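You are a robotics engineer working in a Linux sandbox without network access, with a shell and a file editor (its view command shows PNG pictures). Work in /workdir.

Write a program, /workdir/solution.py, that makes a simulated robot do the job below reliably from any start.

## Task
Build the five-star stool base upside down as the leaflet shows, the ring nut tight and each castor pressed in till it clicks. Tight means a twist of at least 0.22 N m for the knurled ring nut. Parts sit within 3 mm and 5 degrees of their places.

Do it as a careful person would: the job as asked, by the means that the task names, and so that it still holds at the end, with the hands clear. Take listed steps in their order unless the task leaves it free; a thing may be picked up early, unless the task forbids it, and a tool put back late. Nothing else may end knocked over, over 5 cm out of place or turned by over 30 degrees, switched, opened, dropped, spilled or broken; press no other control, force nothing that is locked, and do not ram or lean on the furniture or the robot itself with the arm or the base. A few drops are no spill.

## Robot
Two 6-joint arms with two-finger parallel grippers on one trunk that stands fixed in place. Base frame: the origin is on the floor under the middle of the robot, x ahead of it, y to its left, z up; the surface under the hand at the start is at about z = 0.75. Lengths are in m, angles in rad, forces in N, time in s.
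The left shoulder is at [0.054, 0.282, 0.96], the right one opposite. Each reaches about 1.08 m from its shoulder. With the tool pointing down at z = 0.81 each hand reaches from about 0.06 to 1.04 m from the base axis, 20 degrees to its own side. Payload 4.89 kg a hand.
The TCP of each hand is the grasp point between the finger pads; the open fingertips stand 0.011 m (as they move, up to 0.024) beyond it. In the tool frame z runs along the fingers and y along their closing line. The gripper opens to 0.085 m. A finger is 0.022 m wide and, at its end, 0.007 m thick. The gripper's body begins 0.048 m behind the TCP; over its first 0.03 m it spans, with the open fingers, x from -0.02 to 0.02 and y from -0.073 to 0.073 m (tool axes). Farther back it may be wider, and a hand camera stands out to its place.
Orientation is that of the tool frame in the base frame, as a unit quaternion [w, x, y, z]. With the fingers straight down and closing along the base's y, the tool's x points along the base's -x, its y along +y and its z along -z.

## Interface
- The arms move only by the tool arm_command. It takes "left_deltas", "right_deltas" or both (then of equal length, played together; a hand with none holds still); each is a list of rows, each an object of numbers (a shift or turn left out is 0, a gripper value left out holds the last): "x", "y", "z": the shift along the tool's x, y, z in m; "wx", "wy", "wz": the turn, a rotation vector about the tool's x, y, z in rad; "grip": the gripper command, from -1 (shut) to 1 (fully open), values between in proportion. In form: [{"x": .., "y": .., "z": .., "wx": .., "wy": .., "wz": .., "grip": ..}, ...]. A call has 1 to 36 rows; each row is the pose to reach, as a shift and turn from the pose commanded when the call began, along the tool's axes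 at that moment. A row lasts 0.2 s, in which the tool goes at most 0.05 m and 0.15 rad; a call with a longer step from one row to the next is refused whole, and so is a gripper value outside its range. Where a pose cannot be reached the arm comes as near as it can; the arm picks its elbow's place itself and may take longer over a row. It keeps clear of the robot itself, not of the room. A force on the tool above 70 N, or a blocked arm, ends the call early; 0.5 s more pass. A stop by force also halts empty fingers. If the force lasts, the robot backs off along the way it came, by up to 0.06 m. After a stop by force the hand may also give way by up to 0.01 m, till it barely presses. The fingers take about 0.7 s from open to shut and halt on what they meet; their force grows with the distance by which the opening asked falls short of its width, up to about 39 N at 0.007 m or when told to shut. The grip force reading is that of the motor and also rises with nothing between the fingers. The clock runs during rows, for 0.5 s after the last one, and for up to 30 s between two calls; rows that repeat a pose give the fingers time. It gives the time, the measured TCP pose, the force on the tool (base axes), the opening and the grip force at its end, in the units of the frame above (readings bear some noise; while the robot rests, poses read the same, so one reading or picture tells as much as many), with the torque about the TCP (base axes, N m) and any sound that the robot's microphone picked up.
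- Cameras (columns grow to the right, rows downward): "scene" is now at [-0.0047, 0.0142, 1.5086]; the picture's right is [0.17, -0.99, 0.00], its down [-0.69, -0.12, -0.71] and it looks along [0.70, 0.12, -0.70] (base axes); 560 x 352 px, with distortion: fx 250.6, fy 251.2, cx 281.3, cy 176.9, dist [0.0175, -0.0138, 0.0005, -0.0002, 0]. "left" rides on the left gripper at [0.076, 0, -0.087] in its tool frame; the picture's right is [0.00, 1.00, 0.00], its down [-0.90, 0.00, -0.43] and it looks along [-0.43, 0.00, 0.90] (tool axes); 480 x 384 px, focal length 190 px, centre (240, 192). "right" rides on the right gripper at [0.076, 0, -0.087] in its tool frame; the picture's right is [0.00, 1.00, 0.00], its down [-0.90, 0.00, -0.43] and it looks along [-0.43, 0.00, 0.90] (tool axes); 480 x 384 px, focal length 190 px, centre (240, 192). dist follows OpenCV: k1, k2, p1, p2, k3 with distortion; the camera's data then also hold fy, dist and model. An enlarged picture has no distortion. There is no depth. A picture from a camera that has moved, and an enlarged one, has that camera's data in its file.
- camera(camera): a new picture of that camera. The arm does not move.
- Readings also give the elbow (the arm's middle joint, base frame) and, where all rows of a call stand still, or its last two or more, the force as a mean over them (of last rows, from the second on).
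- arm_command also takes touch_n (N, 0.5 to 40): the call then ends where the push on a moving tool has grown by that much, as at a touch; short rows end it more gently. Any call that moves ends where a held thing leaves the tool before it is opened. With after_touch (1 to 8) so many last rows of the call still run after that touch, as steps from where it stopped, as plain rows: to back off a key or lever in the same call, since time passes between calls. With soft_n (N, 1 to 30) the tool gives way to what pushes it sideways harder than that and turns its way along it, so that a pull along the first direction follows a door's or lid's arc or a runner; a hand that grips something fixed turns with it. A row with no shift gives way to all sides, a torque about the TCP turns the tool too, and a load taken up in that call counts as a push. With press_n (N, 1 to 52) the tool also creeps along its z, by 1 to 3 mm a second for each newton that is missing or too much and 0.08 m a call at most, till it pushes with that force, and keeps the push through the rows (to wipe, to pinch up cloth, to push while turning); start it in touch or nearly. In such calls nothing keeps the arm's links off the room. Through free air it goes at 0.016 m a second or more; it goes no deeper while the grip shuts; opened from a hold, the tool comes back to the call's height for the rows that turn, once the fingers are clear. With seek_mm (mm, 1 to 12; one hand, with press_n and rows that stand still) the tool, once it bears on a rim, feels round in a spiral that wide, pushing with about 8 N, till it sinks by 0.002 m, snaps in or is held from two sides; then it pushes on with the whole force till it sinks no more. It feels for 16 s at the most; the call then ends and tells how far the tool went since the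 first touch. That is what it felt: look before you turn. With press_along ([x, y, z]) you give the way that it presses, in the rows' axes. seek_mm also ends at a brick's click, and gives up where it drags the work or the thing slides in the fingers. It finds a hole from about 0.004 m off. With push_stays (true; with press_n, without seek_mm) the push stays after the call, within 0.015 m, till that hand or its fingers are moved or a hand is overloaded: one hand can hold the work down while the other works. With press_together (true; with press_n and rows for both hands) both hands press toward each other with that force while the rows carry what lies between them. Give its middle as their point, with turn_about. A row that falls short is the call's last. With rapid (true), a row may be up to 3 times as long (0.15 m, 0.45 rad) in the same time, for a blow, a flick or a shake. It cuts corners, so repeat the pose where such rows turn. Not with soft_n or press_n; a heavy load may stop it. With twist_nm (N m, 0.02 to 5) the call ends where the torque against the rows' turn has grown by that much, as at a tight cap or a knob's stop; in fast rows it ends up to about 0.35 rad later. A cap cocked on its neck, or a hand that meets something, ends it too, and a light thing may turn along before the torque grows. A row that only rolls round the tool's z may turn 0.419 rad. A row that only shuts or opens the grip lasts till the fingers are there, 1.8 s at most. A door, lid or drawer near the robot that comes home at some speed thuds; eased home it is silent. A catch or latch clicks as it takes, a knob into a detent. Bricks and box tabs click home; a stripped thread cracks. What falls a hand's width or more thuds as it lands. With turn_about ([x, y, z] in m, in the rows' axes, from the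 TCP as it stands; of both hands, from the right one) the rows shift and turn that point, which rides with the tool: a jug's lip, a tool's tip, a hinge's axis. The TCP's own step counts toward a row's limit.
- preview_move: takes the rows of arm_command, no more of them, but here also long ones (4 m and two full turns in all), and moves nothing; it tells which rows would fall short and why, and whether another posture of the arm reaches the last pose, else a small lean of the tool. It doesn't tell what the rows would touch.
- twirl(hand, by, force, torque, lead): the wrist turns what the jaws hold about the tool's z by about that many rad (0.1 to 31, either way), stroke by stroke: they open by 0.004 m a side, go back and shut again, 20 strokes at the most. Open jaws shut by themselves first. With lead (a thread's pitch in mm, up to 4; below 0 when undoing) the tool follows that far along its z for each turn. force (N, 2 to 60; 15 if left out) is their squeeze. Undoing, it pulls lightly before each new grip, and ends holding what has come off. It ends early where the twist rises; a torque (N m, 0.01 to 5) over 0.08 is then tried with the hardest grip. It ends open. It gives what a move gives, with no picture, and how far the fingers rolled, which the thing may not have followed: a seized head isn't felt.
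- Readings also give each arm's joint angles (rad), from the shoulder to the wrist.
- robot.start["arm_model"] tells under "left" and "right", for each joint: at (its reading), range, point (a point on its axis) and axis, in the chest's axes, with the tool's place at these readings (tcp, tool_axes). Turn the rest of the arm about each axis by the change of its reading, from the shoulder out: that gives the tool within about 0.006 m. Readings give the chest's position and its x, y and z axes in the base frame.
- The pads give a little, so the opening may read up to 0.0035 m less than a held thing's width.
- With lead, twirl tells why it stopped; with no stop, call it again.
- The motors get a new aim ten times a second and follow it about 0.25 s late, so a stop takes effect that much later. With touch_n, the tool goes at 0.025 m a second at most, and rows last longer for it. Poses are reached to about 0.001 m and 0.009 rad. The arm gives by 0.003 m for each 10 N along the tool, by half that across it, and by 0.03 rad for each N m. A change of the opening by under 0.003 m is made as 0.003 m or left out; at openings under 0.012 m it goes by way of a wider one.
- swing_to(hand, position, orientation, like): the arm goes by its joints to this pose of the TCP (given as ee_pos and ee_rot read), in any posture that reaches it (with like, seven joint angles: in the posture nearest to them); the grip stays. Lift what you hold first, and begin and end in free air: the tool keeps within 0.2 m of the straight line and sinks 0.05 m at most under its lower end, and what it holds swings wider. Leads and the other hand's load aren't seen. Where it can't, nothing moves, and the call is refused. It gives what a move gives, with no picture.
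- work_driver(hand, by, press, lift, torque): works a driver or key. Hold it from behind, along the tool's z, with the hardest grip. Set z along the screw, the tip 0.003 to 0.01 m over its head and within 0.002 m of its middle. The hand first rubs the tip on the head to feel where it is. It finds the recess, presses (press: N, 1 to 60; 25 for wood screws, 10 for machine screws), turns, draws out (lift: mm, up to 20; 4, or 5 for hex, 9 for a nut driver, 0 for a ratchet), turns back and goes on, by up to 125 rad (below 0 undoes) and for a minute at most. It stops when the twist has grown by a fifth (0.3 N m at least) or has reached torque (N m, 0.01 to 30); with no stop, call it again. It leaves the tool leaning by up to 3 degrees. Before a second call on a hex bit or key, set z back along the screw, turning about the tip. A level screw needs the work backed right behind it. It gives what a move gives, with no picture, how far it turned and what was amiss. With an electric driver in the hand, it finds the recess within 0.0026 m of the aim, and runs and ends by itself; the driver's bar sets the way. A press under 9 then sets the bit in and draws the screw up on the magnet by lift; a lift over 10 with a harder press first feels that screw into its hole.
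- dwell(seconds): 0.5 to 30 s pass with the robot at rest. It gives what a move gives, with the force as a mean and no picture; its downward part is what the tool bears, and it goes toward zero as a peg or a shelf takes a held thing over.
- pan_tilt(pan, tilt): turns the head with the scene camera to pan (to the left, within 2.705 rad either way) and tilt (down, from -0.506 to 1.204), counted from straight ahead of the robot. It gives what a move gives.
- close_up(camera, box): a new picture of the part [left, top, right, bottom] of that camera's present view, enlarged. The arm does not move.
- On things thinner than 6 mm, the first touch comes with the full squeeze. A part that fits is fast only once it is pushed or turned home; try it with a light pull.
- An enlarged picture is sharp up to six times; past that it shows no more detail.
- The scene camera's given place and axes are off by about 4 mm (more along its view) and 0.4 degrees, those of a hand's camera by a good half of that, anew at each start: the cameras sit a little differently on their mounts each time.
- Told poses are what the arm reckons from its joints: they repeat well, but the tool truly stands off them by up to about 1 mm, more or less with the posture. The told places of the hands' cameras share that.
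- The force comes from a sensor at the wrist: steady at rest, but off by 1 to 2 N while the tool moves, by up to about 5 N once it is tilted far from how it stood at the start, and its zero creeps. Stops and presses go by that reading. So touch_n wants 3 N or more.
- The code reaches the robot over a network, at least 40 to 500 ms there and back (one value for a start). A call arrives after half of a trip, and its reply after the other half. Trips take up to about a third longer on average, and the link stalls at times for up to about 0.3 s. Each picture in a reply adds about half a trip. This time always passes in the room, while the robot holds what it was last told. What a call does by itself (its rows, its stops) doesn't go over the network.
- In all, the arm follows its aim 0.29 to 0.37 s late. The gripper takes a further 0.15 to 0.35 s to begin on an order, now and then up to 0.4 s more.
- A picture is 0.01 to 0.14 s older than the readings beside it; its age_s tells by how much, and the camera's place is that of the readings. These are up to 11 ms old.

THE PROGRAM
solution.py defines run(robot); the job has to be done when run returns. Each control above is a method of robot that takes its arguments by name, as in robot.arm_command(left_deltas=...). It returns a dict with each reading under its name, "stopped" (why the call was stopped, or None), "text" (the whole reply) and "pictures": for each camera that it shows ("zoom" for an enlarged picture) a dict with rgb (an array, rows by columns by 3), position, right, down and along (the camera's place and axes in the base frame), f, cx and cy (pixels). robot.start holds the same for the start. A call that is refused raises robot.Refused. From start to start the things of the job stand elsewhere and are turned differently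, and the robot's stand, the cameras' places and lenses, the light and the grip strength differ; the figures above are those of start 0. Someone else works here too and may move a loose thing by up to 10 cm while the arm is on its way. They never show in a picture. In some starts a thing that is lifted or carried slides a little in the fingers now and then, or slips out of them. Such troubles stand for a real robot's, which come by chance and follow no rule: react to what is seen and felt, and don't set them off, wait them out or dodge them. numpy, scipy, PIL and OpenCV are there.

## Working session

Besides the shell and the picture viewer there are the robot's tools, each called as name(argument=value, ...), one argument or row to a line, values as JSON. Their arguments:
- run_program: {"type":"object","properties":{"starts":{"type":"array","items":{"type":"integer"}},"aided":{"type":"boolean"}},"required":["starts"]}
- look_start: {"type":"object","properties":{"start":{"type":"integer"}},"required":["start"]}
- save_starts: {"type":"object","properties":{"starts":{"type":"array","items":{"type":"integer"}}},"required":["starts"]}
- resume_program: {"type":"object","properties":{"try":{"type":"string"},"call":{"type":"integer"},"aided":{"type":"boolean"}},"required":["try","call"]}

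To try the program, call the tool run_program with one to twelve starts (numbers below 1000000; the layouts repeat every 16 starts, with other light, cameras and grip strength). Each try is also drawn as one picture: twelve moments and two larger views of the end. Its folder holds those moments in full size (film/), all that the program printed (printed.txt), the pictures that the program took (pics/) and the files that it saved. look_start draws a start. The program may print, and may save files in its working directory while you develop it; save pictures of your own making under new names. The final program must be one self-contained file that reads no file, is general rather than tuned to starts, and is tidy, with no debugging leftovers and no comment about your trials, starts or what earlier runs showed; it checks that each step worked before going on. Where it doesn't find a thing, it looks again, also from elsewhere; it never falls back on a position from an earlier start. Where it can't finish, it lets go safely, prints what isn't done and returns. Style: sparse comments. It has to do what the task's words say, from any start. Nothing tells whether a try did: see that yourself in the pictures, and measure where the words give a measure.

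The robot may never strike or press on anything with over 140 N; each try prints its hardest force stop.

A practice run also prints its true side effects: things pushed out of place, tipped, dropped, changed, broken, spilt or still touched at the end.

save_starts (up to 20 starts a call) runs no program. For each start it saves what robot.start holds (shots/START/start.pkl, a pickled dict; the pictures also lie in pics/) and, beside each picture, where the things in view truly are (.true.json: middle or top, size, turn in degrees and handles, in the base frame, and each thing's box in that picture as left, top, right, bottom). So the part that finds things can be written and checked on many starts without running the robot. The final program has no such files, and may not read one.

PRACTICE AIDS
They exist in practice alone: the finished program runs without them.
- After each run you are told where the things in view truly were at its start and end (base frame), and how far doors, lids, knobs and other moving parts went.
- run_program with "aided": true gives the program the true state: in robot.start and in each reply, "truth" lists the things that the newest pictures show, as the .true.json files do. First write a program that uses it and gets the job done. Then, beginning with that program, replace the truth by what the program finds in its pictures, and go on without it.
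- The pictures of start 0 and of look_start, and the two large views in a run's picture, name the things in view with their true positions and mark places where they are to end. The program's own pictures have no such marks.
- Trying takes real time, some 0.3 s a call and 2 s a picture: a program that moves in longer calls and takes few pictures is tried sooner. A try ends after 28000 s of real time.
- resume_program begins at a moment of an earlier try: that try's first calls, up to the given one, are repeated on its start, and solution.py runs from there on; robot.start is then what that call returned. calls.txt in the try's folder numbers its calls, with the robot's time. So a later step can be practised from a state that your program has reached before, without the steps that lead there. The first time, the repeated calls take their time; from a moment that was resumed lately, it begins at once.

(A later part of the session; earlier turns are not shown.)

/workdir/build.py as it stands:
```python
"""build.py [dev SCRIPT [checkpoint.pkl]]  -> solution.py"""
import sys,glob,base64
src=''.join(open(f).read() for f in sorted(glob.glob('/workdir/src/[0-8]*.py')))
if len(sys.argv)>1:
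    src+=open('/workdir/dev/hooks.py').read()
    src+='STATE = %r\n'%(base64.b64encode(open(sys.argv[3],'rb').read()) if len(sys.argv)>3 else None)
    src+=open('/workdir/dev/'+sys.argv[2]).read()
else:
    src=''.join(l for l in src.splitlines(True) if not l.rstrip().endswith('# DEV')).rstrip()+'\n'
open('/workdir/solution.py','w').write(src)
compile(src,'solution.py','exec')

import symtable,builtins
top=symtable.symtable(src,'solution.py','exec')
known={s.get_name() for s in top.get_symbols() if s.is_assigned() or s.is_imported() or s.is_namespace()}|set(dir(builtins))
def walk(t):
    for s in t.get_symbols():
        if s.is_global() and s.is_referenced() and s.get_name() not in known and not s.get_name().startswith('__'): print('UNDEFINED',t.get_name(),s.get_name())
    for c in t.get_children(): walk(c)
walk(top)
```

```bash
cd /workdir; grep -rn "def view_of" -A14 dev/*.py | grep -v "^dev/sol.py" | head -40; grep -n "def note" -A14 dev/hooks.py; python3 build.py; awk 'length>120{print FILENAME": "FNR}' solution.py; grep -n "DEV\|log(\|note(" solution.py; python3 -m pyflakes solution.py 2>&1 | head; python3 -c "import solution; print('ok')"; wc solution.py; diff solution.py final_051.py
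```

```text
dev/rec.py:9:def view_of(r,R):
dev/rec.py-10-    P=R['pic']
dev/rec.py-11-    f=min(index(r),key=lambda e:norm(np.array(e[1]['position'])-P['position'])*1000+abs(e[1].get('f',0)-P['f'])+abs(e[1]['cx']-P['cx'])+abs(e[1]['cy']-P['cy'])+abs(e[1].get('age_s',0)-P.get('age_s',0)))[0]
dev/rec.py-12-    v=View(dict(R['pic'],rgb=np.array(Image.open(f).convert('RGB'))),types.SimpleNamespace(mount=R['mount'],cast=R['cast'],load=None))
dev/rec.py-13-    v.screens=[(SH[s] if isinstance(s,str) else Gripper(s),p) for s,p in R['screens']]
dev/rec.py-14-    return v
dev/rec.py-15-if __name__=='__main__':
dev/rec.py-16-    r=sys.argv[1];A=records(r);ims=[]
dev/rec.py-17-    for k in map(int,sys.argv[2:]):
dev/rec.py-18-        R=A[k];v=view_of(r,R);ims.append(overlay(v,[(SH[R['shape']],R['pose'])],text=f"{k} {R['shape']} {R['score']:.2f}"))
dev/rec.py-19-    sheet(ims,'../pics/a.png',3 if len(ims)>4 else 2,1 if len(ims)>4 else 1.4)
10:def note(thing, view, match):
11-    if match.pose is None: return log('  see', thing.shape.name, 'nothing')
12-    d = apply(match.pose, thing.shape.middle) - thing.middle
13-    log('  see#%d' % len(RECORDS), thing.shape.name, round(match.score, 2), 'moved', d, rotvec(match.pose @ inv(thing.pose)) / DEG, 'at', match.pose[:3, 3], 'tilt', tilt_of(match.pose) / DEG)
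14-    RECORDS.append(dict(call=view.call, shape=thing.shape.name, before=thing.pose, pose=match.pose, score=match.score, mount=view.hand.mount, cast=view.hand.cast,
15-                        pic=view.meta, screens=[(getattr(s, 'name', None) or 2 * s.side, p) for s, p in view.screens]))
16-    pickle.dump(RECORDS, open('records.pkl', 'wb'))
17-_vi = View.__init__
18-def _view_init(self, picture, hand):
19-    _vi(self, picture, hand); self.call = CALLS[0]; self.meta = {k: v for k, v in picture.items() if k != 'rgb'}
20-View.__init__ = _view_init
21-class Spy:
22-    def __init__(s, r): s._r = r; s.start = r.start; s.Refused = r.Refused
23-    def __getattr__(s, n):
24-        def f(**k):
187:        key = (*np.round(unit(offset) * 6).astype(int), round(2 * np.log(norm(offset))))
456:        soft = np.log(cv2.GaussianBlur(self.rgb, (0, 0), 1.0) + 6)
497:        blur = 1.4 ** round(np.log(max(blur, 1)) / np.log(1.4))
python3.13: No module named pyflakes
ok
 1948 11684 94451 solution.py
1175,1197d1174
< def proper_grips(thing):
<     return GRIPS[thing.shape]
< 
< 
< def makeshift_grips(thing):
<     """Grips from any side, however askew, for a part that lies where no proper grip gets at it."""
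<     shape = thing.shape
<     points = np.vstack([shape.edges, *shape.blunt])[:, :3] - shape.middle
<     for spin, tilt, aside, depth in product(spins(10), range(-54, 55, 9), (0, -5, 5), (2, 7, 12)):
<         attitude = inv(attitude_of(thing.pose)) @ spin @ tilted(tilt)
<         between = points @ attitude[:3, :3]
<         between = between[(np.abs(between[:, 0] - aside) < 11) & (between[:, 2] < depth - 1)]
<         if len(between):
<             a, b = between[between[:, 1].argmin()], between[between[:, 1].argmax()]
<             width, stagger = b[1] - a[1], norm((b - a)[::2])
<             if 2 * stagger < width < 75:
<                 cost = 6 * stagger / width + (width + norm((a + b)[::2])) / 10 + (abs(aside) + 12 - depth) / 5
<                 contact = shape.middle + attitude[:3, 1] * (a + b)[1] / 2
<                 grip = pinch(contact, attitude, round(width), depth, cost, aside)
<                 if Gripper(width + 6).distance(grip.pose, shape.hull).min() > 0:
<                     yield grip
< 
< 
1254c1231
<     def picks(self, hand, thing, grips_for):
---
>     def picks(self, hand, thing):
1255a1233
>         grips = GRIPS[thing.shape]
1257,1258c1235
<         grips = list(grips_for(thing))
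<         poses = thing.pose @ np.reshape([grip.pose for grip in grips], (-1, 4, 4))
---
>         poses = thing.pose @ np.array([grip.pose for grip in grips])
1273c1250
<     def best(self, things, goals, grips_for=proper_grips):
---
>     def best(self, things, goals):
1276,1277c1253
<         picks = [pick for hand, thing in product(self.hands, things)
<                  if goals for pick in self.picks(hand, thing, grips_for)]
---
>         picks = [pick for hand in self.hands for thing in things for pick in self.picks(hand, thing) if goals]
1381c1357
<     def aside(self, things, grips_for=proper_grips):
---
>     def aside(self, things):
1388c1364
<             if plan := self.best([thing], goals, grips_for):
---
>             if plan := self.best([thing], goals):
1400c1376
<                 or self.aside(things) or self.aside(self.neighbours(things)) or self.aside(things, makeshift_grips))
---
>                 or self.aside(things) or self.aside(self.neighbours(things)))
1840,1841c1816
<         view = hand.look(around(hub.middle, HUB.radius + 6))
<         pose, score, _ = self.bench.match(hub, view, FLAT)
---
>         pose, score, _ = self.bench.match(hub, hand.look(around(hub.middle, HUB.radius + 6)), FLAT)
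1844c1819
<         hub.pose = shift(pose[:3, 3]) @ attitude_of(fit(HUB, pose, [view], LEVEL, (3,) * 6).pose)
---
>         hub.pose = pose
```

```bash
cd /workdir; sed -n 1,420p solution.py
```

```text
"""Builds the five-star stool base: hub, legs, plate, ring nut, sleeves, castors.

Parts are found and measured by fitting edge models to the hand cameras' pictures.
Lengths are in mm, angles in rad, and poses are 4 x 4 matrices in the base frame.
"""
from collections import namedtuple
from functools import cached_property, reduce
from itertools import cycle, product

import cv2
import numpy as np
from numpy.linalg import inv, norm
from scipy.spatial.distance import cdist
from scipy.spatial.transform import Rotation

X, Y, Z = np.eye(3)
DEG = np.pi / 180
TABLE = 750.0
BOARD = 9.0


# ---------------------------------------------------------------- geometry

def shift(*offset):
    pose = np.eye(4)
    pose[:3, 3] = np.hstack(offset)
    return pose


def turn(vector):
    pose = np.eye(4)
    pose[:3, :3] = cv2.Rodrigues(np.array(vector, float))[0]
    return pose


def frame(x, y, z, origin):
    pose = np.eye(4)
    pose[:3] = np.column_stack([x, y, z, origin])
    return pose


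def apply(pose, points):
    """Points carried by one pose or by each of a stack of poses."""
    moved = np.asarray(points) @ np.swapaxes(pose[..., :3, :3], -1, -2)
    return moved + (pose[..., None, :3, 3] if np.ndim(points) > 1 else pose[..., :3, 3])


def about(point, vector):
    return shift(point) @ turn(vector) @ shift(-np.asarray(point))


def rotvec(pose):
    return Rotation.from_matrix(pose[:3, :3]).as_rotvec()


def unit(v):
    return v / (norm(v, axis=-1, keepdims=True) + 1e-12)


def bend(a, b):
    """The shortest turn from one direction to another."""
    return unit(np.cross(a, b)) * np.arccos(np.clip(a @ b, -1, 1))


def attitude_of(pose):
    return shift(-pose[:3, 3]) @ pose


def level(angle):
    return np.array([np.cos(angle), np.sin(angle), 0])


def tilt_of(pose):
    return np.arccos(np.clip(pose[..., 2, 2], -1, 1))


def spins(step, span=360):
    return [turn(Z * a * DEG) for a in np.arange(0, span, step)]


def leans(*angles):
    return [np.eye(4)] + [turn(level(a * DEG) * b * DEG) for b in angles for a in range(0, 360, 45)]


def around(point, radius):
    return point + radius * unit(np.array(list(product((-1.0, 0, 1), repeat=3))))


def disc(radius, step):
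    side = np.arange(-(radius // step), radius // step + 1) * step
    x, y = np.meshgrid(side, side)
    return np.dstack([x, y, 0.0 * x])[np.hypot(x, y) <= radius]


# ---------------------------------------------------------------- part models

def slab(v, low, high):
    return np.abs(v - (low + high) / 2) - (high - low) / 2


def common(*distances):
    return reduce(np.maximum, distances)


def joined(*distances):
    return reduce(np.minimum, distances)


def radial(x, y):
    return np.sqrt(x * x + y * y)


def ring(radius, z, x=0, y=0, arc=(0, 360), spacing=2.0):
    count = max(int((arc[1] - arc[0]) * DEG * radius / spacing), 20)
    a = np.linspace(*arc, count, endpoint=False) * DEG
    return np.column_stack([x + radius * np.cos(a), y + radius * np.sin(a), z + 0 * a,
                            -np.sin(a), np.cos(a), 0 * a])


def line(*corners, spacing=2.0):
    rows = []
    for p, q in zip(np.array(corners, float), np.array(corners[1:], float)):
        count = max(int(norm(q - p) / spacing), 2)
        part = (np.arange(count)[:, None] + 0.7) / (count + 0.4)
        rows.append(np.hstack([p + part * (q - p), np.tile(unit(q - p), (count, 1))]))
    return np.vstack(rows)


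def placed(pose, edges):
    edges = np.vstack(edges)
    return np.hstack([apply(pose, edges[:, :3]), edges[:, 3:] @ pose[:3, :3].T])


def mirrored(*edges):
    return [*edges, placed(np.diag([1.0, -1, 1, 1]), edges)]


class Shape:
    """A rigid part: a distance function, sharp edges (point, tangent) or, seen from low down, a profile, and the
    blunt edges and round flanks that show in outline only. It lies on the flat in one of its rests, against
    other things in one of its tumbles, and may be let go in one of its landings, each at a cost. Twins are turns
    after which it looks much the same, ups are the axes that may stand plumb. Its stroke is how far it goes into
    its seat; the fingers may leave it proud by so much. Lifted by itself it pulls less than its heft, in N."""
    RAY = np.cumsum(np.geomspace(0.8, 5, 48)).astype(np.float32)
    blunt = flanks = profile = twins = ()
    round, ups = False, (Z,)
    rests = yaws = (np.eye(4),)
    landings = [(np.eye(4), 0)]
    tumbles = [spin @ turn(Y * tilt * DEG) for tilt in range(0, 181, 20)
               for spin in spins(360 / (1 + int(17 * np.sin(tilt * DEG))))]
    grain, cover, stroke, proud, heft = 3.0, 0.25, 0.0, 3.0, 3.6

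    def __init__(self):
        self.edges = np.vstack(self.edges)
        self.middle = np.array(self.middle, float)
        self.radius = norm(self.edges[:, :3] - self.middle, axis=1).max()
        _, first = np.unique(self.edges[:, :3] // 7, axis=0, return_index=True)
        self.hull = self.edges[first, :3]
        self.sketches = {}

    def hides(self, points, eye):
        points = points.astype(np.float32)
        ray = unit(eye.astype(np.float32) - points)
        steps = self.RAY[self.RAY < 1.5 * self.radius]
        x, y, z = (points[:, k, None] + ray[:, k, None] * steps for k in range(3))
        return (self.solid(x, y, z) < -0.2).any(axis=1)

    def outline(self, eye):
        """The edges that show from a point given in the part's own frame."""
        edges = [*self.profile] if self.profile and unit(eye - self.middle)[2] < 0.4 else [self.edges]
        for edge in self.blunt:
            edges.append(edge[self.solid(*(edge[:, :3] + 1.5 * unit(edge[:, :3] - eye)).T) > -0.15])
        for pose, radius, low, high in self.flanks:
            x, y, _ = apply(inv(pose), eye)
            half = np.arccos(min(radius / (np.hypot(x, y) + 1e-9), 1))
            for side in (-half, half):
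                foot = radius * level(np.arctan2(y, x) + side)
                edge = placed(pose, [line(foot + Z * low, foot + Z * high, spacing=1.2)])
                edges.append(edge[self.solid(*edge[:, :3].T) < 0.5])
        edges = np.vstack(edges)
        edges = edges[np.abs((unit(eye - edges[:, :3]) * edges[:, 3:]).sum(axis=1)) < 0.96]
        return edges[~self.hides(edges[:, :3], eye)]

    def sketch(self, eye):
        """A thinned outline, shared between nearby viewpoints."""
        offset = eye - self.middle
        key = (*np.round(unit(offset) * 6).astype(int), round(2 * np.log(norm(offset))))
        if key not in self.sketches:
            edges = self.outline(eye)
            edges = edges if len(edges) > 20 else self.edges
            self.sketches[key] = edges[np.linspace(0, len(edges) - 1, 110).astype(int)]
        return self.sketches[key]

    def distance(self, pose, points):
        local = (points - pose[:3, 3]) @ pose[:3, :3]
        return self.solid(local[..., 0], local[..., 1], local[..., 2])

    def bottom(self, pose):
        return apply(pose, self.edges[:, :3])[:, 2].min()


class Hub(Shape):
    name, colours, middle, yaws, heft = 'hub', ('dark',), (0, 0, 36), spins(6, 72), 10.0
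    edges = [placed(spin, mirrored(
        line((27.24, 0, 36), (27.24, 11.4, 36), (39.1, 11.4, 36), (39.1, 6.5, 36),
             (52.36, 6.5, 36), (52.36, 30.3, 36), (48.69, 35.37, 36)),
        line((52.36, 0, 1.6), (52.36, 30.3, 1.6), (48.69, 35.37, 1.6), spacing=3),
        line((52.36, 6.5, 6), (52.36, 6.5, 35), spacing=4))) for spin in spins(72)]
    edges += [ring(18.67, 65.8)]

    @staticmethod
    def solid(x, y, z):
        r = radial(x, y)
        a = np.abs((np.arctan2(y, x) + 36 * DEG) % (72 * DEG) - 36 * DEG)
        u, v = r * np.cos(a), r * np.sin(a)
        body = common(u - 52.36, r * np.cos(a - 36 * DEG) - 60.18, slab(z, 0, 36))
        slot = common(4 - z, 27.24 - u, joined(v - 6.5, common(u - 39.1, v - 11.4)))
        return joined(common(body, -slot), common(r - 22.4, r + z - 86, slab(z, 0, 65.8)))


class Leg(Shape):
    """Its frame is the hub's when it sits in the first slot."""
    name, colours, middle, yaws = 'leg', ('dark', 'light'), (118, 0, 28), spins(4)
    flanks = [(shift(193, 0, 0), 15.25, 4, 32)]
    tumbles = ([turn(X * roll * DEG) for roll in (0, -25, 25, -90, 90, 180)]
               + [turn(Y * pitch * DEG) for pitch in (-16, -8, 8, 16)])
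    landings = [(turn(X * roll * DEG), abs(roll) / 12) for roll in (0, 31, -31, 128, -128)]
    grain, stroke, heft, ups = 4.0, 33.5, 6.0, (Z, Y, -Y, -Z)

    def __init__(self):
        def rim(x, inset=0.0, drop=0.0):
            return x, self.half_width(x) - inset, self.height(x) - drop

        half = [line((27.7, 0, 36), (27.7, 10.95, 36), (38.7, 10.95, 36), (38.7, 6.05, 36),
                     (53.2, 6.05, 36), rim(53.2), spacing=1.2),
                line(rim(53.2, drop=1), rim(177, drop=1), spacing=4),
                line((27.7, 10.95, 9), (27.7, 10.95, 36), spacing=3),
                line((53.2, 14.6, 33), (53.2, 14.6, 0), (177, 9.5, 0), spacing=8)]
        for near in 59.56 + 28.69 * np.arange(4):
            a, b = rim(near, 2.67), rim(near + 24.54, 2.67)
            half.append(line((a[0], 0, a[2]), a, b, (b[0], 0, b[2]), spacing=2.5))
        self.edges = mirrored(*half) + [ring(15.35, 33.8, 193, spacing=1.2), ring(8.0, 33.3, 193)]
        self.profile = [ring(15.3, z, 193, spacing=1.5) for z in (1.2, 33.8)] + mirrored(
            *half[:2],
            line((27.7, 10.95, 36), (27.7, 10.95, 6), (38.7, 10.95, 6), (38.7, 10.95, 36), spacing=1.5),
            line((53.2, 0, 0), (53.2, 14.6, 1), (53.2, 14.6, 33), spacing=1.5),
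            line((53.2, 14.6, 1), (181, 9.3, 1), spacing=3))
        super().__init__()

    @staticmethod
    def half_width(x):
        return 14.64 - 0.04167 * (x - 53)

    @staticmethod
    def height(x):
        return 35.9 - 0.0913 * (x - 53)

    def solid(self, x, y, z):
        v = np.abs(y)
        tee = joined(common(slab(x, 27.7, 38.7), v - 10.95), common(slab(x, 30, 56), v - 6.05))
        beam = common(slab(x, 53.2, 181), v - self.half_width(x), z - self.height(x) + 1, -z)
        boss = common(slab(radial(x - 193, y), 8.3, 15.25), slab(z, 0, 33.8))
        return joined(common(tee, slab(z, 5, 36)), beam, boss)


class Plate(Shape):
    name, colours, middle, round = 'retaining plate', ('light', 'wood'), (0, 0, 10), True
    stroke, heft = 30.0, 6.0
    edges = [ring(48.45, 4.2), ring(48.45, 0, spacing=6), ring(27.7, 16), ring(22.86, 16),
             ring(22.86, 1.4)]

    @staticmethod
    def solid(x, y, z):
        r = radial(x, y)
        return joined(common(slab(r, 22.86, 48.45), slab(z, 0, 4.2)),
                      common(slab(r, 22.86, 27.7), slab(z, 0, 16)))


class Nut(Shape):
    name, colours, middle, round = 'ring nut', ('red',), (0, 0, 8), True
    stroke, proud = 14.0, 10.5
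    edges = [ring(28.17, 15.4), ring(22.6, 15.4), ring(22.6, 1.5), ring(28.17, 0.5, spacing=4)]

    @staticmethod
    def solid(x, y, z):
        return common(slab(radial(x, y), 22.6, 28.17), slab(z, 0, 15.4))


class Sleeve(Shape):
    name, colours, middle, round = 'sleeve', ('light',), (0, 0, 15), True
    rests = [np.eye(4)] + [spin @ turn(Y * 80 * DEG) for spin in spins(15)] + [turn(Y * np.pi)]
    landings = [*zip(rests, (0, 5)), *((turn(Y * 108 * DEG) @ spin, 12) for spin in spins(30, 180))]
    edges = [ring(11.5, 23.5, spacing=1.2), ring(11.5, 20, spacing=1.5), ring(5.7, 22.6, spacing=1.2),
             ring(7.7, 0.6, spacing=0.8), ring(5.7, 0.3, spacing=1.2)]
    flanks = [(np.eye(4), 8.0, 2.5, 20)]
    grain, stroke, proud, ups = 2.0, 20.0, 10.5, (Z, -Z)

    @staticmethod
    def solid(x, y, z):
        r = radial(x, y)
        outer = joined(common(r - 8, r - z - 7.1, slab(z, 0, 23)), common(r - 11.5, slab(z, 20, 23.5)))
        return common(outer, 5.7 + np.maximum(z - 22.6, 0) - r)


class Castor(Shape):
    """Its origin is the stem's tip; the stem runs along z and the wheels trail along x."""
    name, colours, middle, yaws = 'castor', ('dark',), (16, 0, 58.1), spins(12)
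    stroke, proud, ups = 19.1, 8.0, (Y, -Y, Z)
    AXLE = frame(Z, -X, -Y, middle)
    rests = [turn(X * 90 * DEG), turn(X * -90 * DEG), turn(Y * 108 * DEG), turn(Y * -73 * DEG)]
    landings = [*zip(rests, (0, 0.7, 1.4, 2.1)), (turn(Y * -100 * DEG), 12)]
    tumbles = [*map(inv, Shape.tumbles)]
    twins = [turn(Y * a * DEG) @ flip for a in range(0, 360, 4) for flip in spins(180)]
    edges = mirrored(placed(AXLE, [
        ring(15.86, 24.5, spacing=3), ring(20.86, 24.5), ring(23.4, 6.86), ring(29.3, 21.1, arc=(98, 256)),
        line((-4, 29, 0), (-4, 29, 21), spacing=1.5), line((-7.1, -28.4, 0), (-7.1, -28.4, 21), spacing=1.5),
        line((-3.6, 26, 0), (-3.6, 26, 21)), line((-6.4, -25.4, 0), (-6.4, -25.4, 21))]))
    edges += [ring(4.2, 0), ring(9, 19.1), ring(9, 21.6)]
    blunt = mirrored(placed(AXLE, [ring(23.44, 24.5), ring(24.88, 23.05), ring(24.88, 8.3)]))
    blunt += [ring(5.4, 1.2, spacing=0.8)]
    flanks = [(AXLE, 24.9, 9, 22), (AXLE, 24.9, -22, -9), (AXLE, 29.3, -21, 21),
              (np.eye(4), 5.45, 2, 18), (np.eye(4), 9.15, 22, 32)]

    @staticmethod
    def solid(x, y, z):
        r, q, v = radial(x - 16, z - 58.1), radial(x, y), np.abs(y)
        wheels = common(r - 24.88, slab(v, 6.86, 24.5), (r + np.abs(v - 15.68) - 32.25) * 0.7)
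        hood = common(slab(r, 26.2, 29.3), v - 21.1, z + 0.054 * x - 53.4)
        stem = joined(common(q - 5.4, q - z - 4.2, slab(z, 0, 30)), common(q - 9, slab(z, 19.1, 42)))
        return joined(wheels, hood, stem, common(r - 20, v - 7))


class Board(Shape):
    """A plywood board with round posts, each given as x, y, radius and height."""
    colours, middle, grain = ('wood',), (0, 0, BOARD), 6.0
    yaws = [turn(Z * a * DEG) for a in range(-40, 41, 2)]

    def __init__(self, name, length, posts):
        self.name, self.half, self.posts = name, (length / 2, 107.3), posts
        a, b = self.half
        self.edges = mirrored(line((a, 0, BOARD), (a, b, BOARD), (-a, b, BOARD), (-a, 0, BOARD), spacing=5))
        self.edges += [ring(radius, height, x, y)[::2] for x, y, radius, height in posts if radius > 10]
        super().__init__()

    def solid(self, x, y, z):
        posts = [common(radial(x - a, y - b) - radius, z - height) for a, b, radius, height in self.posts]
        return joined(common(np.abs(x) - self.half[0], np.abs(y) - self.half[1], z - BOARD), *posts)

    def bottom(self, pose):
        return pose[2, 3]


class Leaflet(Shape):
    name, colours, middle, yaws = 'leaflet', ('light',), (10, 0, 17), Board.yaws
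    grain, cover = 8.0, -1.0
    edges = mirrored(line((0, 0, 0), (0, 212, 0), (60, 212, 104), spacing=6))

    @staticmethod
    def solid(x, y, z):
        return common(slab(x, 0, 191), np.abs(y) - 212, z - 262, 0.5 * z - 0.866 * x)


HUB, LEG, PLATE, NUT, SLEEVE, CASTOR, LEAFLET = Hub(), Leg(), Plate(), Nut(), Sleeve(), Castor(), Leaflet()
KIT = {HUB: 1, LEG: 5, PLATE: 1, NUT: 1, SLEEVE: 5, CASTOR: 5}
SEATS = {
    HUB: (None, []),
    LEG: (HUB, spins(72)),
    PLATE: (HUB, [shift(Z * 36)]),
    NUT: (PLATE, [shift(Z * 16)]),
    SLEEVE: (LEG, [shift(193, 0, 13.8)]),
    CASTOR: (SLEEVE, [shift(Z * 4.4)]),
}
HOLDERS = [(-149.5 + 70 * k, 20 if k % 2 else -51.5, 11.5, 27.0) for k in range(5)]
LEG_BOARD = Board('leg board', 410, [(151, 41, 11.5, 19.0)])
CASTOR_BOARD = Board('castor board', 369, HOLDERS + [(-149 + 67.5 * k, 76.5, 5, 17.0) for k in range(5)])


# ---------------------------------------------------------------- vision

Match = namedtuple('Match', 'pose score weight', defaults=(None, 0.0, 0.0))
CHROMA = {'green': (-0.17, -0.11), 'wood': (0.1, -0.25), 'grey': (0.0, 0.0), 'red': (0.6, -0.08),
          'orange': (0.38, -0.45), 'blue': (-0.18, 0.28)}
FREE = (20, 20, 20, 0.3, 0.3, 0.3)
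NEAR = (20, 20, 2.5, 0.3, 0.3, 0.3)
LEVEL = (20, 20, 2.5, 0.0002, 0.0002, 0.3)
FLAT = (20, 20, 0.3, 0.0002, 0.0002, 0.3)
STEADY = (0.6, 0.6, 0.3, 0.0002, 0.0002, 0.3)
BINS = 12


class View:
    """One picture of a hand's camera."""

    def __init__(self, picture, hand):
        self.rgb, self.f, self.hand = np.asarray(picture['rgb'], np.float32), picture['f'], hand
        self.centre = np.array([picture['cx'], picture['cy']]) - 0.5
        self.size = np.array(self.rgb.shape[1::-1])
        self.told = camera_pose(picture)
        self.screens = []
        self.maps = {}

    @property
    def pose(self):
        return self.told @ self.hand.mount

    @property
    def eye(self):
        return self.pose[:3, 3]

    def project(self, points):
        pose = self.pose
        local = (points - pose[:3, 3]) @ pose[:3, :3]
        return local[..., :2] / np.maximum(local[..., 2:], 1) * self.f + self.centre

    def ground(self, pixels, height):
        rays = np.column_stack([(pixels - self.centre) / self.f, np.ones(len(pixels))]) @ self.pose[:3, :3].T
        return self.eye + rays * (height - self.eye[2]) / np.minimum(rays[:, 2:], -0.01)

    def inset(self, points):
        pixels = self.project(points)
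```

```bash
cd /workdir; sed -n 1400,1948p solution.py
```

```text
                or self.aside(things) or self.aside(self.neighbours(things)) or self.aside(things, makeshift_grips))


# ---------------------------------------------------------------- the job

LEAD = 3.0 / (2 * np.pi)
TIGHT = 0.4
HINGE, BOSS = 40 * X, 193 * X
VIEWPOINTS = [(555, 470, -150), (555, 500, -120), (720, 320, -180), (540, 420, -200), (700, 540, -70), (580, 540, -80)]


def lifted(pose, height):
    """The tool drawn off upward, in the plane of its pads."""
    return shift(unit(Z - pose[2, 1] * pose[:3, 1]) * height) @ pose


def screw(hand, angle, swing, **options):
    steps = np.linspace(0, angle, int(angle / swing) + 2)[1:]
    return hand.move(*[hand.pose @ shift(Z * a * LEAD) @ turn(Z * a) for a in steps], swing=0.4, **options)


def trailing(castor, tools):
    """These tool poses, once they have swivelled the castor to trail away from the hub."""
    outward, trail = castor.seat.parent.seat.parent.pose[:3, 0], castor.pose[:3, 0]
    return about(castor.pose[:3, 3], Z * np.arctan2(np.cross(trail, outward)[2], trail @ outward)) @ tools


def skew(leg):
    """How far a leg is swung out of the middle of its slot's play."""
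    x, y, _ = apply(inv(leg.seat.parent.pose @ leg.seat.place) @ leg.pose, BOSS) - HINGE
    return np.arctan2(y, x)


def seems_seated(thing, seat):
    error = inv(seat.parent.pose @ seat.place) @ thing.pose
    return (norm(error[:2, 3]) < 7 and error[2, 3] < 7 and tilt_of(error) < 12 * DEG
            and (thing.shape is not LEG or error[0, 0] > 0.99))


def require(condition, trouble):
    if not condition:
        raise Setback(trouble)
    return condition


def require_seated(thing, condition):
    if not condition:
        thing.seat, thing.home = None, False
        raise Setback(f'a {thing.shape.name} is not in its seat')


class Job:
    def __init__(self, robot):
        self.robot = robot
        self.hands = self.left, self.right = Hand(robot, 'left', 1), Hand(robot, 'right', -1)
        self.bench = Bench()
        self.planner = Planner(self.bench, self.hands)
        self.doubts = 1
        self.viewpoints = cycle(VIEWPOINTS)

    # moving

    def travel(self, hand, goal, gap=None):
        """Goes to the goal, as low as what lies on the way allows."""
        path = hand.route(goal)
        for height in np.arange(path[:, 2, 3].min(), 1100, 8):
            path[:, 2, 3] = np.maximum(path[:, 2, 3], height)
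            path = hand.drawn_in(path)
            room = self.planner.clearance(hand, path, max(gap or 0, hand.gap), [hand.load]).min()
            if hand.load:
                room = min(room, self.bench.room(apply(path @ hand.hold, hand.load.shape.hull), [hand.load]).min())
            if room > (16 if hand.load else 30):
                break
        require(hand.move(path[0], *path[::3], path[-1], goal, gap=gap), 'the way was not clear')

    def park(self, hand, parked=True):
        """Takes the hand out to its side or back in, passing before the bench."""
        if hand.parked != parked:
            self.travel(hand, shift(400, 50 + 220 * hand.side, 1150) @ DOWN)
            if parked:
                self.travel(hand, shift(410, 50 + 670 * hand.side, 1150) @ DOWN)
            hand.parked = parked

    def use(self, hand):
        self.park(self.right if hand is self.left else self.left)
        self.park(hand, False)

    def release(self, hand, opening):
        hand.load = None
        hand.grip(opening)
        hand.move(lifted(hand.pose, 45), pace=25)

    # looking

    def view_from(self, hand, place, target=None, tilt=-10):
        tool = shift(place) @ tilted(tilt) @ shift(-hand.camera[:3, 3])
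        self.travel(hand, tool if target is None else self.planner.eased(hand, tool, target), OPEN)

    def overview(self):
        """Wide and enlarged pictures of the whole bench, each time from other viewpoints."""
        wide, tiles = [], []
        x, *across = next(self.viewpoints)
        for hand, y, middle in sorted(zip(self.hands, across, (490, -130)), key=lambda entry: entry[0].parked):
            self.park(hand, False)
            self.view_from(hand, (x, y, 1446 - 0.3 * x), tilt=x / 16 - 45)
            wide.append(hand.look())
            hand.cast = wide[-1].cast()
            tiles += [hand.look(np.array([(ahead, middle + side + half, TABLE + 20) for half in (-215, 215)]))
                      for ahead in (625, 900) for side in (-160, 160)]
        return wide, tiles

    def survey(self, counts):
        """Looks over the whole bench, forgets the parts that have gone, and finds so many of each."""
        bench, (wide, tiles) = self.bench, self.overview()
        for shape in LEG_BOARD, CASTOR_BOARD:
            require(bench.find(shape, 1, wide), f'the {shape.name} was not found')
        bench.find(LEAFLET, 1, wide)
        for thing in bench.loose(*KIT):
            if fit(thing.shape, thing.pose, best_views(tiles + wide, thing.shape, thing.pose), LEVEL).score < 0.7:
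                bench.things.remove(thing)
        for effort, shape in product(range(3), sorted(counts, key=lambda shape: -shape.radius)):
            if effort < 2 or self.doubts > 1 and shape is self.planner.due and not bench.loose(shape):
                bench.find(shape, counts[shape], tiles + wide, effort)

    def check_star(self):
        """Finds again what is built so far."""
        self.use(self.left)
        centre = self.bench.seated(HUB)[0].middle
        self.view_from(self.left, (centre[0] - 70, centre[1], 1200))
        view = self.left.look(centre + disc(300, 100))
        require(self.bench.follow_star(view), 'the base was not found')
        for leg in self.bench.seated(LEG):
            self.measure(leg, view, FLAT)

    def measure(self, thing, view, spread=FREE, doubt=2.5):
        match = self.bench.match(thing, view, spread)
        expected = thing.home and norm(apply(match.pose, thing.shape.middle) - thing.middle) < doubt
        found = match.score > (0.42 if expected else 0.62)
        if found:
            self.bench.displace(thing, match.pose)
        return found

    def inspect(self, hand, thing, spread=FREE, **options):
        return self.measure(thing, hand.look(around(thing.middle, thing.shape.radius + 12)), spread, **options)

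    def search_near(self, thing):
        """Looks round the place where the thing was, and gives what it finds of that kind."""
        hand = min(self.hands, key=lambda hand: norm(thing.middle - hand.base) + 150 * hand.parked)
        shape, count = thing.shape, len(self.bench.all(thing.shape))
        self.use(hand)
        self.view_from(hand, thing.middle + (-110, 0, 330), thing.middle)
        self.bench.things.remove(thing)
        views = [hand.look(thing.middle + disc(130 + shape.radius, 20))]
        require(any(self.bench.find(shape, count, views, effort) for effort in range(3)),
                f'a {shape.name} is not where it was')
        return self.bench.things[-1]

    def calibrate(self, hand, shape):
        """Finds how the camera sits on its mount, from views of one part from several sides."""
        things = require(self.bench.loose(shape), f'a {shape.name} was not found')
        thing = min(things, key=lambda it: norm(it.middle - hand.base) + 300 * len(self.bench.failures(it)))
        views, poses = [], []
        self.use(hand)
        self.bench.mishaps.append(shift(thing.middle))
        for yaw, tilt in (100, 10), (0, 20), (-100, 10), (0, -15):
            tool = shift(thing.middle) @ turn(Z * yaw * DEG) @ tilted(tilt) @ shift(-FOCUS)
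            self.travel(hand, self.planner.eased(hand, tool, thing.middle), OPEN)
            views.append(hand.look(around(thing.middle, thing.shape.radius + 10)))
            require(self.measure(thing, views[-1]), f'a {thing.shape.name} is not where it was')
            poses.append(thing.pose)
        match = fit_mount(shape, poses, views)
        if match.score < 0.8:
            hand.mount = np.eye(4)
            raise Setback('the views do not agree')
        hand.calibrated = True
        self.bench.mishaps.pop()

    # handling

    def approach(self, things):
        """Brings a hand over one of the things, and gives the plan that a close look bears out."""
        plan = require(self.planner.plan(things) or self.planner.plan([self.search_near(things[0])]),
                       f'no way to take a {things[0].shape.name}')
        for attempt in range(5):
            hand, thing = plan.hand, plan.thing
            self.use(hand)
            self.bench.mishaps.append(thing.pose @ plan.grip.pose)
            self.travel(hand, lifted(thing.pose @ plan.grip.pose, 55), plan.opening)
            if seen := self.inspect(hand, thing) and self.bench.vacant(thing):
                self.bench.mishaps.pop()
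            else:
                thing = self.search_near(thing)
            plan = require(self.planner.plan([thing]), f'no way to take a {thing.shape.name}')
            change = inv(hand.pose) @ lifted(thing.pose @ plan.grip.pose, 55)
            if seen and (plan.hand, plan.thing) == (hand, thing) and (norm(rotvec(change)) < 0.4 or attempt > 1):
                return plan
        raise Setback(f'a {things[0].shape.name} keeps moving')

    def grasp(self, hand, thing, tool, width, opening):
        """Shuts the fingers on the thing. Gives the upward force that the empty hand read."""
        if norm(rotvec(inv(hand.pose) @ tool)) > 0.4:
            self.travel(hand, lifted(tool, 50), opening)
        hand.move(lifted(tool, 48), gap=opening)
        idle = hand.force[2]
        require(hand.move(tool, touch_n=8) and hand.at(tool), f'the fingers did not get round a {thing.shape.name}')
        hand.grip(0)
        require(abs(hand.gap - width) < 4.5, f'the fingers missed a {thing.shape.name}')
        return idle

    def lift(self, hand, idle):
        """Lifts the held part. If its weight tells that something hangs on, it is lowered and eased up again."""
        shape, start = hand.load.shape, hand.pose
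        for pace in 5, 2, 1:
            if hand.move(shift(Z * 24) @ start, pace=pace) and idle - hand.force[2] < shape.heft:
                return
            hand.move(start, pace=8)
        self.release(hand, hand.gap + 14)
        raise Setback(f'a {shape.name} is stuck')

    def carry(self, things):
        plan = self.approach(things)
        hand, thing, grip = plan.hand, plan.thing, plan.grip
        self.bench.mishaps.append(thing.pose @ grip.pose)
        idle = self.grasp(hand, thing, thing.pose @ grip.pose, grip.width, plan.opening)
        hand.load, hand.hold, hand.source = thing, inv(grip.pose), thing.pose
        self.lift(hand, idle)
        if plan.seat:
            self.insert(plan)
        else:
            self.set_down(hand, plan.goal)
            if thing.shape is HUB:
                thing.seat, thing.home = Seat(None, plan.goal), True
            elif thing.shape is LEG:
                self.search_near(thing)
        self.bench.mishaps.pop()

    def set_down(self, hand, pose):
        """Lays the held part down, making up for how it has turned in the fingers as far as the arm can."""
        thing, shape = hand.load, hand.load.shape
        self.travel(hand, shift(Z * 20) @ pose @ inv(hand.hold))
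        self.inspect(hand, thing)
        hand.hold = inv(hand.pose) @ thing.pose
        for share in 0, 0.5, 1:
            goal = about(apply(pose, shape.middle), share * rotvec(thing.pose @ inv(pose))) @ pose
            tool = shift(Z * (shape.bottom(pose) - shape.bottom(goal))) @ goal @ inv(hand.hold)
            if np.isfinite(self.planner.effort(hand, tool[None], hand.gap, [thing])[0]):
                break
        hand.move(shift(Z * 8) @ tool)
        hand.move(shift(Z * -1.5) @ tool, touch_n=4)
        self.release(hand, hand.gap + 14)
        thing.pose = pose

    def line_up(self, hand, seat):
        """Sets the held part just over its seat, with both in one picture. Gives the pose that it is to reach.
        After the first look the part may hide its seat, so only small corrections of that are believed."""
        thing, parent = hand.load, seat.parent
        spread = STEADY if parent.shape is SLEEVE else FLAT
        for look in range(4):
            mouth = apply(parent.pose @ seat.place, Z * 20)
            view = hand.look(np.vstack([around(thing.middle, thing.shape.radius + 6),
                                        around(mouth, 30 if thing.shape in (SLEEVE, CASTOR) else 65)]))
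            require(self.measure(thing, view), f'a {thing.shape.name} shifted in the fingers')
            hand.hold = inv(hand.pose) @ thing.pose
            if look == 0:
                require(self.measure(parent, view, spread), f'the {parent.shape.name} is not where it was')
            else:
                pose, score, _ = self.bench.match(parent, view, spread)
                if score > 0.55 and norm(apply(pose @ seat.place, Z * 20) - mouth) < 1.5:
                    self.bench.displace(parent, pose)
            goal = parent.pose @ seat.place
            if thing.shape is not LEG:
                goal = shift(goal[:3, 3]) @ turn(bend(thing.pose[:3, 2], Z)) @ attitude_of(thing.pose)
            over = shift(Z * (thing.shape.stroke + 4)) @ goal
            close = apart(thing.shape, thing.pose, over) < 3
            require(hand.align(over @ inv(hand.hold)), f'a {thing.shape.name} could not be lined up')
            if close:
                break
        return goal

    @staticmethod
    def lower(hand, goal):
        """Lets the held part down gently. Tells whether it went in as far as the fingers can take it."""
        thing, weight = hand.load, hand.force[2]
        hand.move(shift(Z * (-6 if thing.shape is NUT else -10)) @ hand.pose, pace=3.5)
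        if hand.force[2] - weight > 4:
            return False
        for touch in 6, 7, 9:
            hand.move(shift(Z * (goal[2, 3] - thing.pose[2, 3] - 2)) @ hand.pose, touch_n=touch)
            if thing.pose[2, 3] - goal[2, 3] < thing.shape.proud:
                return True
        return False

    def insert(self, plan):
        hand, thing, shape, goal = plan.hand, plan.thing, plan.thing.shape, plan.goal
        above = shift(Z * (shape.stroke + 16))
        self.travel(hand, above @ goal @ inv(hand.hold))
        for nudge in 0, 0, 1.8, -1.8:
            goal = self.line_up(hand, plan.seat)
            if nudge:
                hand.move(shift(unit((goal - hand.pose @ hand.camera)[:2, 3]) * nudge, 0) @ hand.pose)
            if self.lower(hand, goal):
                break
            hand.move(above @ goal @ inv(hand.hold), pace=10)
        else:
            raise Setback(f'a {shape.name} would not go in')
        thing.seat, thing.home = plan.seat, shape is CASTOR and hand.clicked
        if (plan.grip is PRESS_GRIP and not thing.home and tilt_of(hand.pose) > 174 * DEG
                and self.planner.strain(hand, trailing(thing, hand.pose[None])) < 9):
            return self.press(hand, thing)
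        self.release(hand, plan.grip.width + 10)
        if shape not in (NUT, CASTOR):
            self.confirm(hand, thing, goal)

    def confirm(self, hand, thing, goal):
        """Checks by sight that the part sits fully down in its seat."""
        thing.pose = goal
        view = hand.look(around(thing.middle, thing.shape.radius + 12))
        seated, free = (self.bench.match(thing, view, spread) for spread in (FLAT, FREE))
        rise = apply(free.pose, thing.shape.middle)[2] - thing.middle[2]
        thing.home = (seated.score > max(0.55, free.score - 0.15) and apart(thing.shape, seated.pose, goal) < 5
                      and (free.score < seated.score + 0.04 or rise < 2.5))
        thing.pose = seated.pose if thing.home else free.pose
        require_seated(thing, thing.home)

    def recheck(self, thing):
        """Takes a close look at a part that seems to sit in its seat."""
        hand, goal = self.left, thing.seat.parent.pose @ thing.seat.place
        tool = shift(apply(goal, thing.shape.middle) + Z * 70) @ turn(Z * len(self.bench.failures(thing))) @ DOWN
        self.use(hand)
        self.travel(hand, tool, OPEN)
        self.confirm(hand, thing, goal)

    def grip_nut(self, nut):
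        """Takes the nut with the wrist wound back. Gives how far it will surely turn, and the idle twist reading."""
        hand, plate, grip = self.left, nut.seat.parent, GRIPS[NUT][0]

        def start():
            tool = shift(nut.pose[:3, 3]) @ grip.pose
            return tool @ turn(Z * (hand.posture(tool[None]).roll[0] - 2.8))

        self.travel(hand, lifted(start(), 20), 72)
        view = hand.look(around(plate.middle + Z * 8, 56))
        require(self.measure(plate, view, FLAT), 'the base is not where it was')
        require_seated(nut, self.measure(nut, view))
        require(hand.align(start()), 'the fingers did not get round the nut')
        idle = hand.torque[2]
        hand.grip(0)
        require(abs(hand.gap - grip.width) < 4.5, 'the fingers missed the nut')
        return (nut.pose[2, 3] - plate.pose[2, 3] - 16.5) / LEAD, idle

    def run_down(self, nut):
        """Turns the nut stroke by stroke, slowly near the end, till it bears on the plate."""
        hand = self.left
        self.use(hand)
        for _ in range(8):
            free, _ = self.grip_nut(nut)
            quick, height = np.clip(free, 0.1, 5.2), hand.pose[2, 3]
            easy = screw(hand, quick, 0.14, twist_nm=0.25) and screw(hand, 5.3 - quick, 0.06, twist_nm=0.25)
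            nut.pose = shift(Z * (hand.pose[2, 3] - height)) @ nut.pose
            self.release(hand, 72)
            if free < 0.5 or not easy:
                return require(free < 7, 'the nut binds')
        raise Setback('the nut does not run down')

    def brace(self):
        """Sets the right hand's fingers loosely round a leg, so that the base can't turn along with the nut."""
        hand = self.right
        leg, grip, opening = require(self.planner.fork(hand), 'no way to hold the base')
        self.park(hand, False)
        self.travel(hand, lifted(leg.pose @ grip.pose, 55), opening)
        view = hand.look(around(leg.middle, LEG.radius + 12))
        pose, score, _ = self.bench.match(leg, view, LEVEL)
        if score > 0.5:
            hand.lower_sight(np.clip(pose[2, 3] - TABLE, -5, 5))
        require(self.measure(leg, view, FLAT, doubt=5), 'the base is not where it was')
        tool = leg.pose @ grip.pose
        hand.move(lifted(tool, 30))
        require(hand.move(tool, touch_n=8) and hand.at(tool), 'the fingers did not get round a leg')
        hand.grip(grip.width)

    def tighten(self, nut):
        """Runs the nut down, and turns it on in small steps till the twist stays high."""
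        hand, twists = self.left, [0, 0]
        self.run_down(nut)
        self.check_star()
        self.brace()
        _, idle = self.grip_nut(nut)
        screw(hand, 2.0, 0.02, twist_nm=0.15)
        while not nut.home and len(twists) < 30 and twists[-1] < 3 * TIGHT:
            screw(hand, 0.012, 0.02)
            twists.append(hand.torque[2] - idle)
            nut.home = min(twists[-3:]) > TIGHT
        self.let_go()
        require(nut.home, 'the nut is not tight')
        self.check_star()

    def hover(self, castor):
        """Brings the left hand over a castor in its sleeve. Gives the grip to use, if the castor is there."""
        hand, sleeve = self.left, castor.seat.parent
        self.use(hand)
        castor.pose = shift(apply(sleeve.pose, Z * 6)) @ turn(bend(castor.pose[:3, 2], Z)) @ attitude_of(castor.pose)
        grips = np.array(spins(180)) @ PRESS_GRIP.pose
        tools = castor.pose @ grips
        first, last = (np.abs(hand.posture(poses).roll) > 2.85 for poses in (tools, trailing(castor, tools)))
        grip = grips[np.argmin(4 * first + 2 * last + (0, 1))]
        self.travel(hand, lifted(castor.pose @ grip, 55), 70)
        expected = castor.pose
        if self.inspect(hand, castor, LEVEL) and norm(castor.pose[:3, 3] - expected[:3, 3]) < 10:
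            return grip

    def regrip(self, castor):
        """Takes a castor that stands loose in its sleeve from straight above, and presses it."""
        hand, grip = self.left, self.hover(castor)
        require_seated(castor, grip is not None)
        self.grasp(hand, castor, castor.pose @ grip, PRESS_GRIP.width, 70)
        hand.load, hand.hold = castor, inv(grip)
        self.press(hand, castor)

    def press(self, hand, castor):
        """Swivels the held castor to trail outward, if need be in two grips, and presses it till it clicks."""
        tool = trailing(castor, hand.pose)
        roll = hand.posture(tool[None]).roll[0]
        beyond = roll - np.clip(roll, -2.95, 2.95)
        hand.move(*hand.route(tool @ turn(Z * beyond))[3::3], twist_nm=0.3)
        if abs(beyond) > 2 * DEG:
            return self.release(hand, 66)
        depth = castor.seat.parent.pose[2, 3] + castor.seat.place[2, 3]
        for force in 12, 20, 26, 32, 38, 44, 50:
            hand.move(*[hand.pose] * 6, press_n=force)
            castor.home = hand.clicked
            if castor.home or castor.pose[2, 3] < depth - 9:
                break
        self.release(hand, 66)
        castor.pose[2, 3] = depth
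        require(castor.home, 'a castor did not click')

    def gauge(self):
        """Measures the hub and the legs from one viewpoint."""
        hand, hub = self.left, self.bench.seated(HUB)[0]
        self.check_star()
        view = hand.look(around(hub.middle, HUB.radius + 6))
        pose, score, _ = self.bench.match(hub, view, FLAT)
        require(score > 0.45 and all(self.inspect(hand, leg, FLAT, doubt=5) for leg in self.bench.seated(LEG)),
                'the legs could not be measured')
        hub.pose = shift(pose[:3, 3]) @ attitude_of(fit(HUB, pose, [view], LEVEL, (3,) * 6).pose)

    def swing(self, castor):
        """Takes a leg by its castor, and swings it to the middle of its play."""
        hand, leg, grip = self.left, castor.seat.parent.seat.parent, self.hover(castor)
        require(grip is not None, 'a castor is not where it was')
        self.grasp(hand, castor, castor.pose @ grip, PRESS_GRIP.width, 70)
        move = about(apply(leg.pose, HINGE), Z * -skew(leg))
        hand.align(move @ hand.pose)
        self.bench.displace(leg, move @ leg.pose)
        self.release(hand, 66)

    # the order of work

    def let_go(self):
        """Lays down whatever a hand holds, and draws the hands off."""
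        for hand in self.hands:
            if hand.load and hand.gap > 5 and not hand.load.seat:
                self.set_down(hand, hand.source)
            elif hand.load or hand.pose[2, 3] < 950:
                self.release(hand, hand.gap + 12)

    def take_stock(self):
        self.let_go()
        if not self.left.calibrated:
            self.survey({HUB: 1, CASTOR: 3})
            self.calibrate(self.right, CASTOR)
            self.calibrate(self.left, HUB)
            self.bench.things.clear()
        if self.bench.seated(HUB):
            self.check_star()
        self.survey(KIT)
        self.doubts = 0

    def advance(self, shape):
        """Takes the next step toward having all parts of that shape home."""
        bench, planner = self.bench, self.planner
        planner.due = shape
        if self.doubts:
            self.take_stock()
        for thing, seat in product(bench.loose(shape), bench.open_seats(shape)):
            if seems_seated(thing, seat) and len(bench.failures(thing)) < 2:
                thing.seat = seat
                bench.mishaps.append(shift(thing.middle))
        for thing in bench.seated(shape):
            if not thing.home:
                return {NUT: self.tighten, CASTOR: self.regrip}.get(shape, self.recheck)(thing)
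        things = require(bench.loose(shape), f'a {shape.name} was not found')
        if shape is HUB:
            planner.choose_site()
        self.carry(shape in (HUB, LEG) and planner.in_the_way() or things)

    def lacking(self, shape):
        return KIT[shape] - sum(thing.home for thing in self.bench.seated(shape))

    def build(self):
        for shape in KIT:
            setbacks = []
            for _ in range(50):
                lacking = self.lacking(shape)
                if not lacking or self.doubts > 7:
                    break
                try:
                    self.advance(shape)
                except (Setback, self.robot.Refused) as trouble:
                    print(f'Trying again: {trouble}.')
                    setbacks.append(lacking)
                    self.doubts = setbacks.count(lacking)
            if self.lacking(shape):
                return False
        return True

    def even_out(self):
        """Sets each leg straight in its slot, since the nut leaves it some play. Tells whether all are."""
        for attempt in range(8):
            try:
                self.let_go()
                self.gauge()
                askew = [castor for castor in self.bench.seated(CASTOR)
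                         if abs(skew(castor.seat.parent.seat.parent)) > (0.5 + 0.1 * attempt) * DEG]
                if not askew:
                    return True
                for castor in askew:
                    self.swing(castor)
            except (Setback, self.robot.Refused) as trouble:
                print(f'Trying again: {trouble}.')
        return False

    def finish(self):
        for _ in range(3):
            try:
                self.let_go()
                for hand in self.hands:
                    self.park(hand)
                return
            except (Setback, self.robot.Refused) as trouble:
                print(f'Trying again: {trouble}.')


def run(robot):
    job = Job(robot)
    done = job.build() and job.even_out()
    job.finish()
    undone = [f'fitting {job.lacking(shape)} x {shape.name}' for shape in KIT if job.lacking(shape)]
    print('The base is built.' if done else 'Not done: ' + ', '.join(undone or ['setting the legs straight']))
```

```bash
cd /workdir; cp solution.py final_064.py; rm -rf src_bak_064; cp -r src src_bak_064
```

```text
(no output)
```

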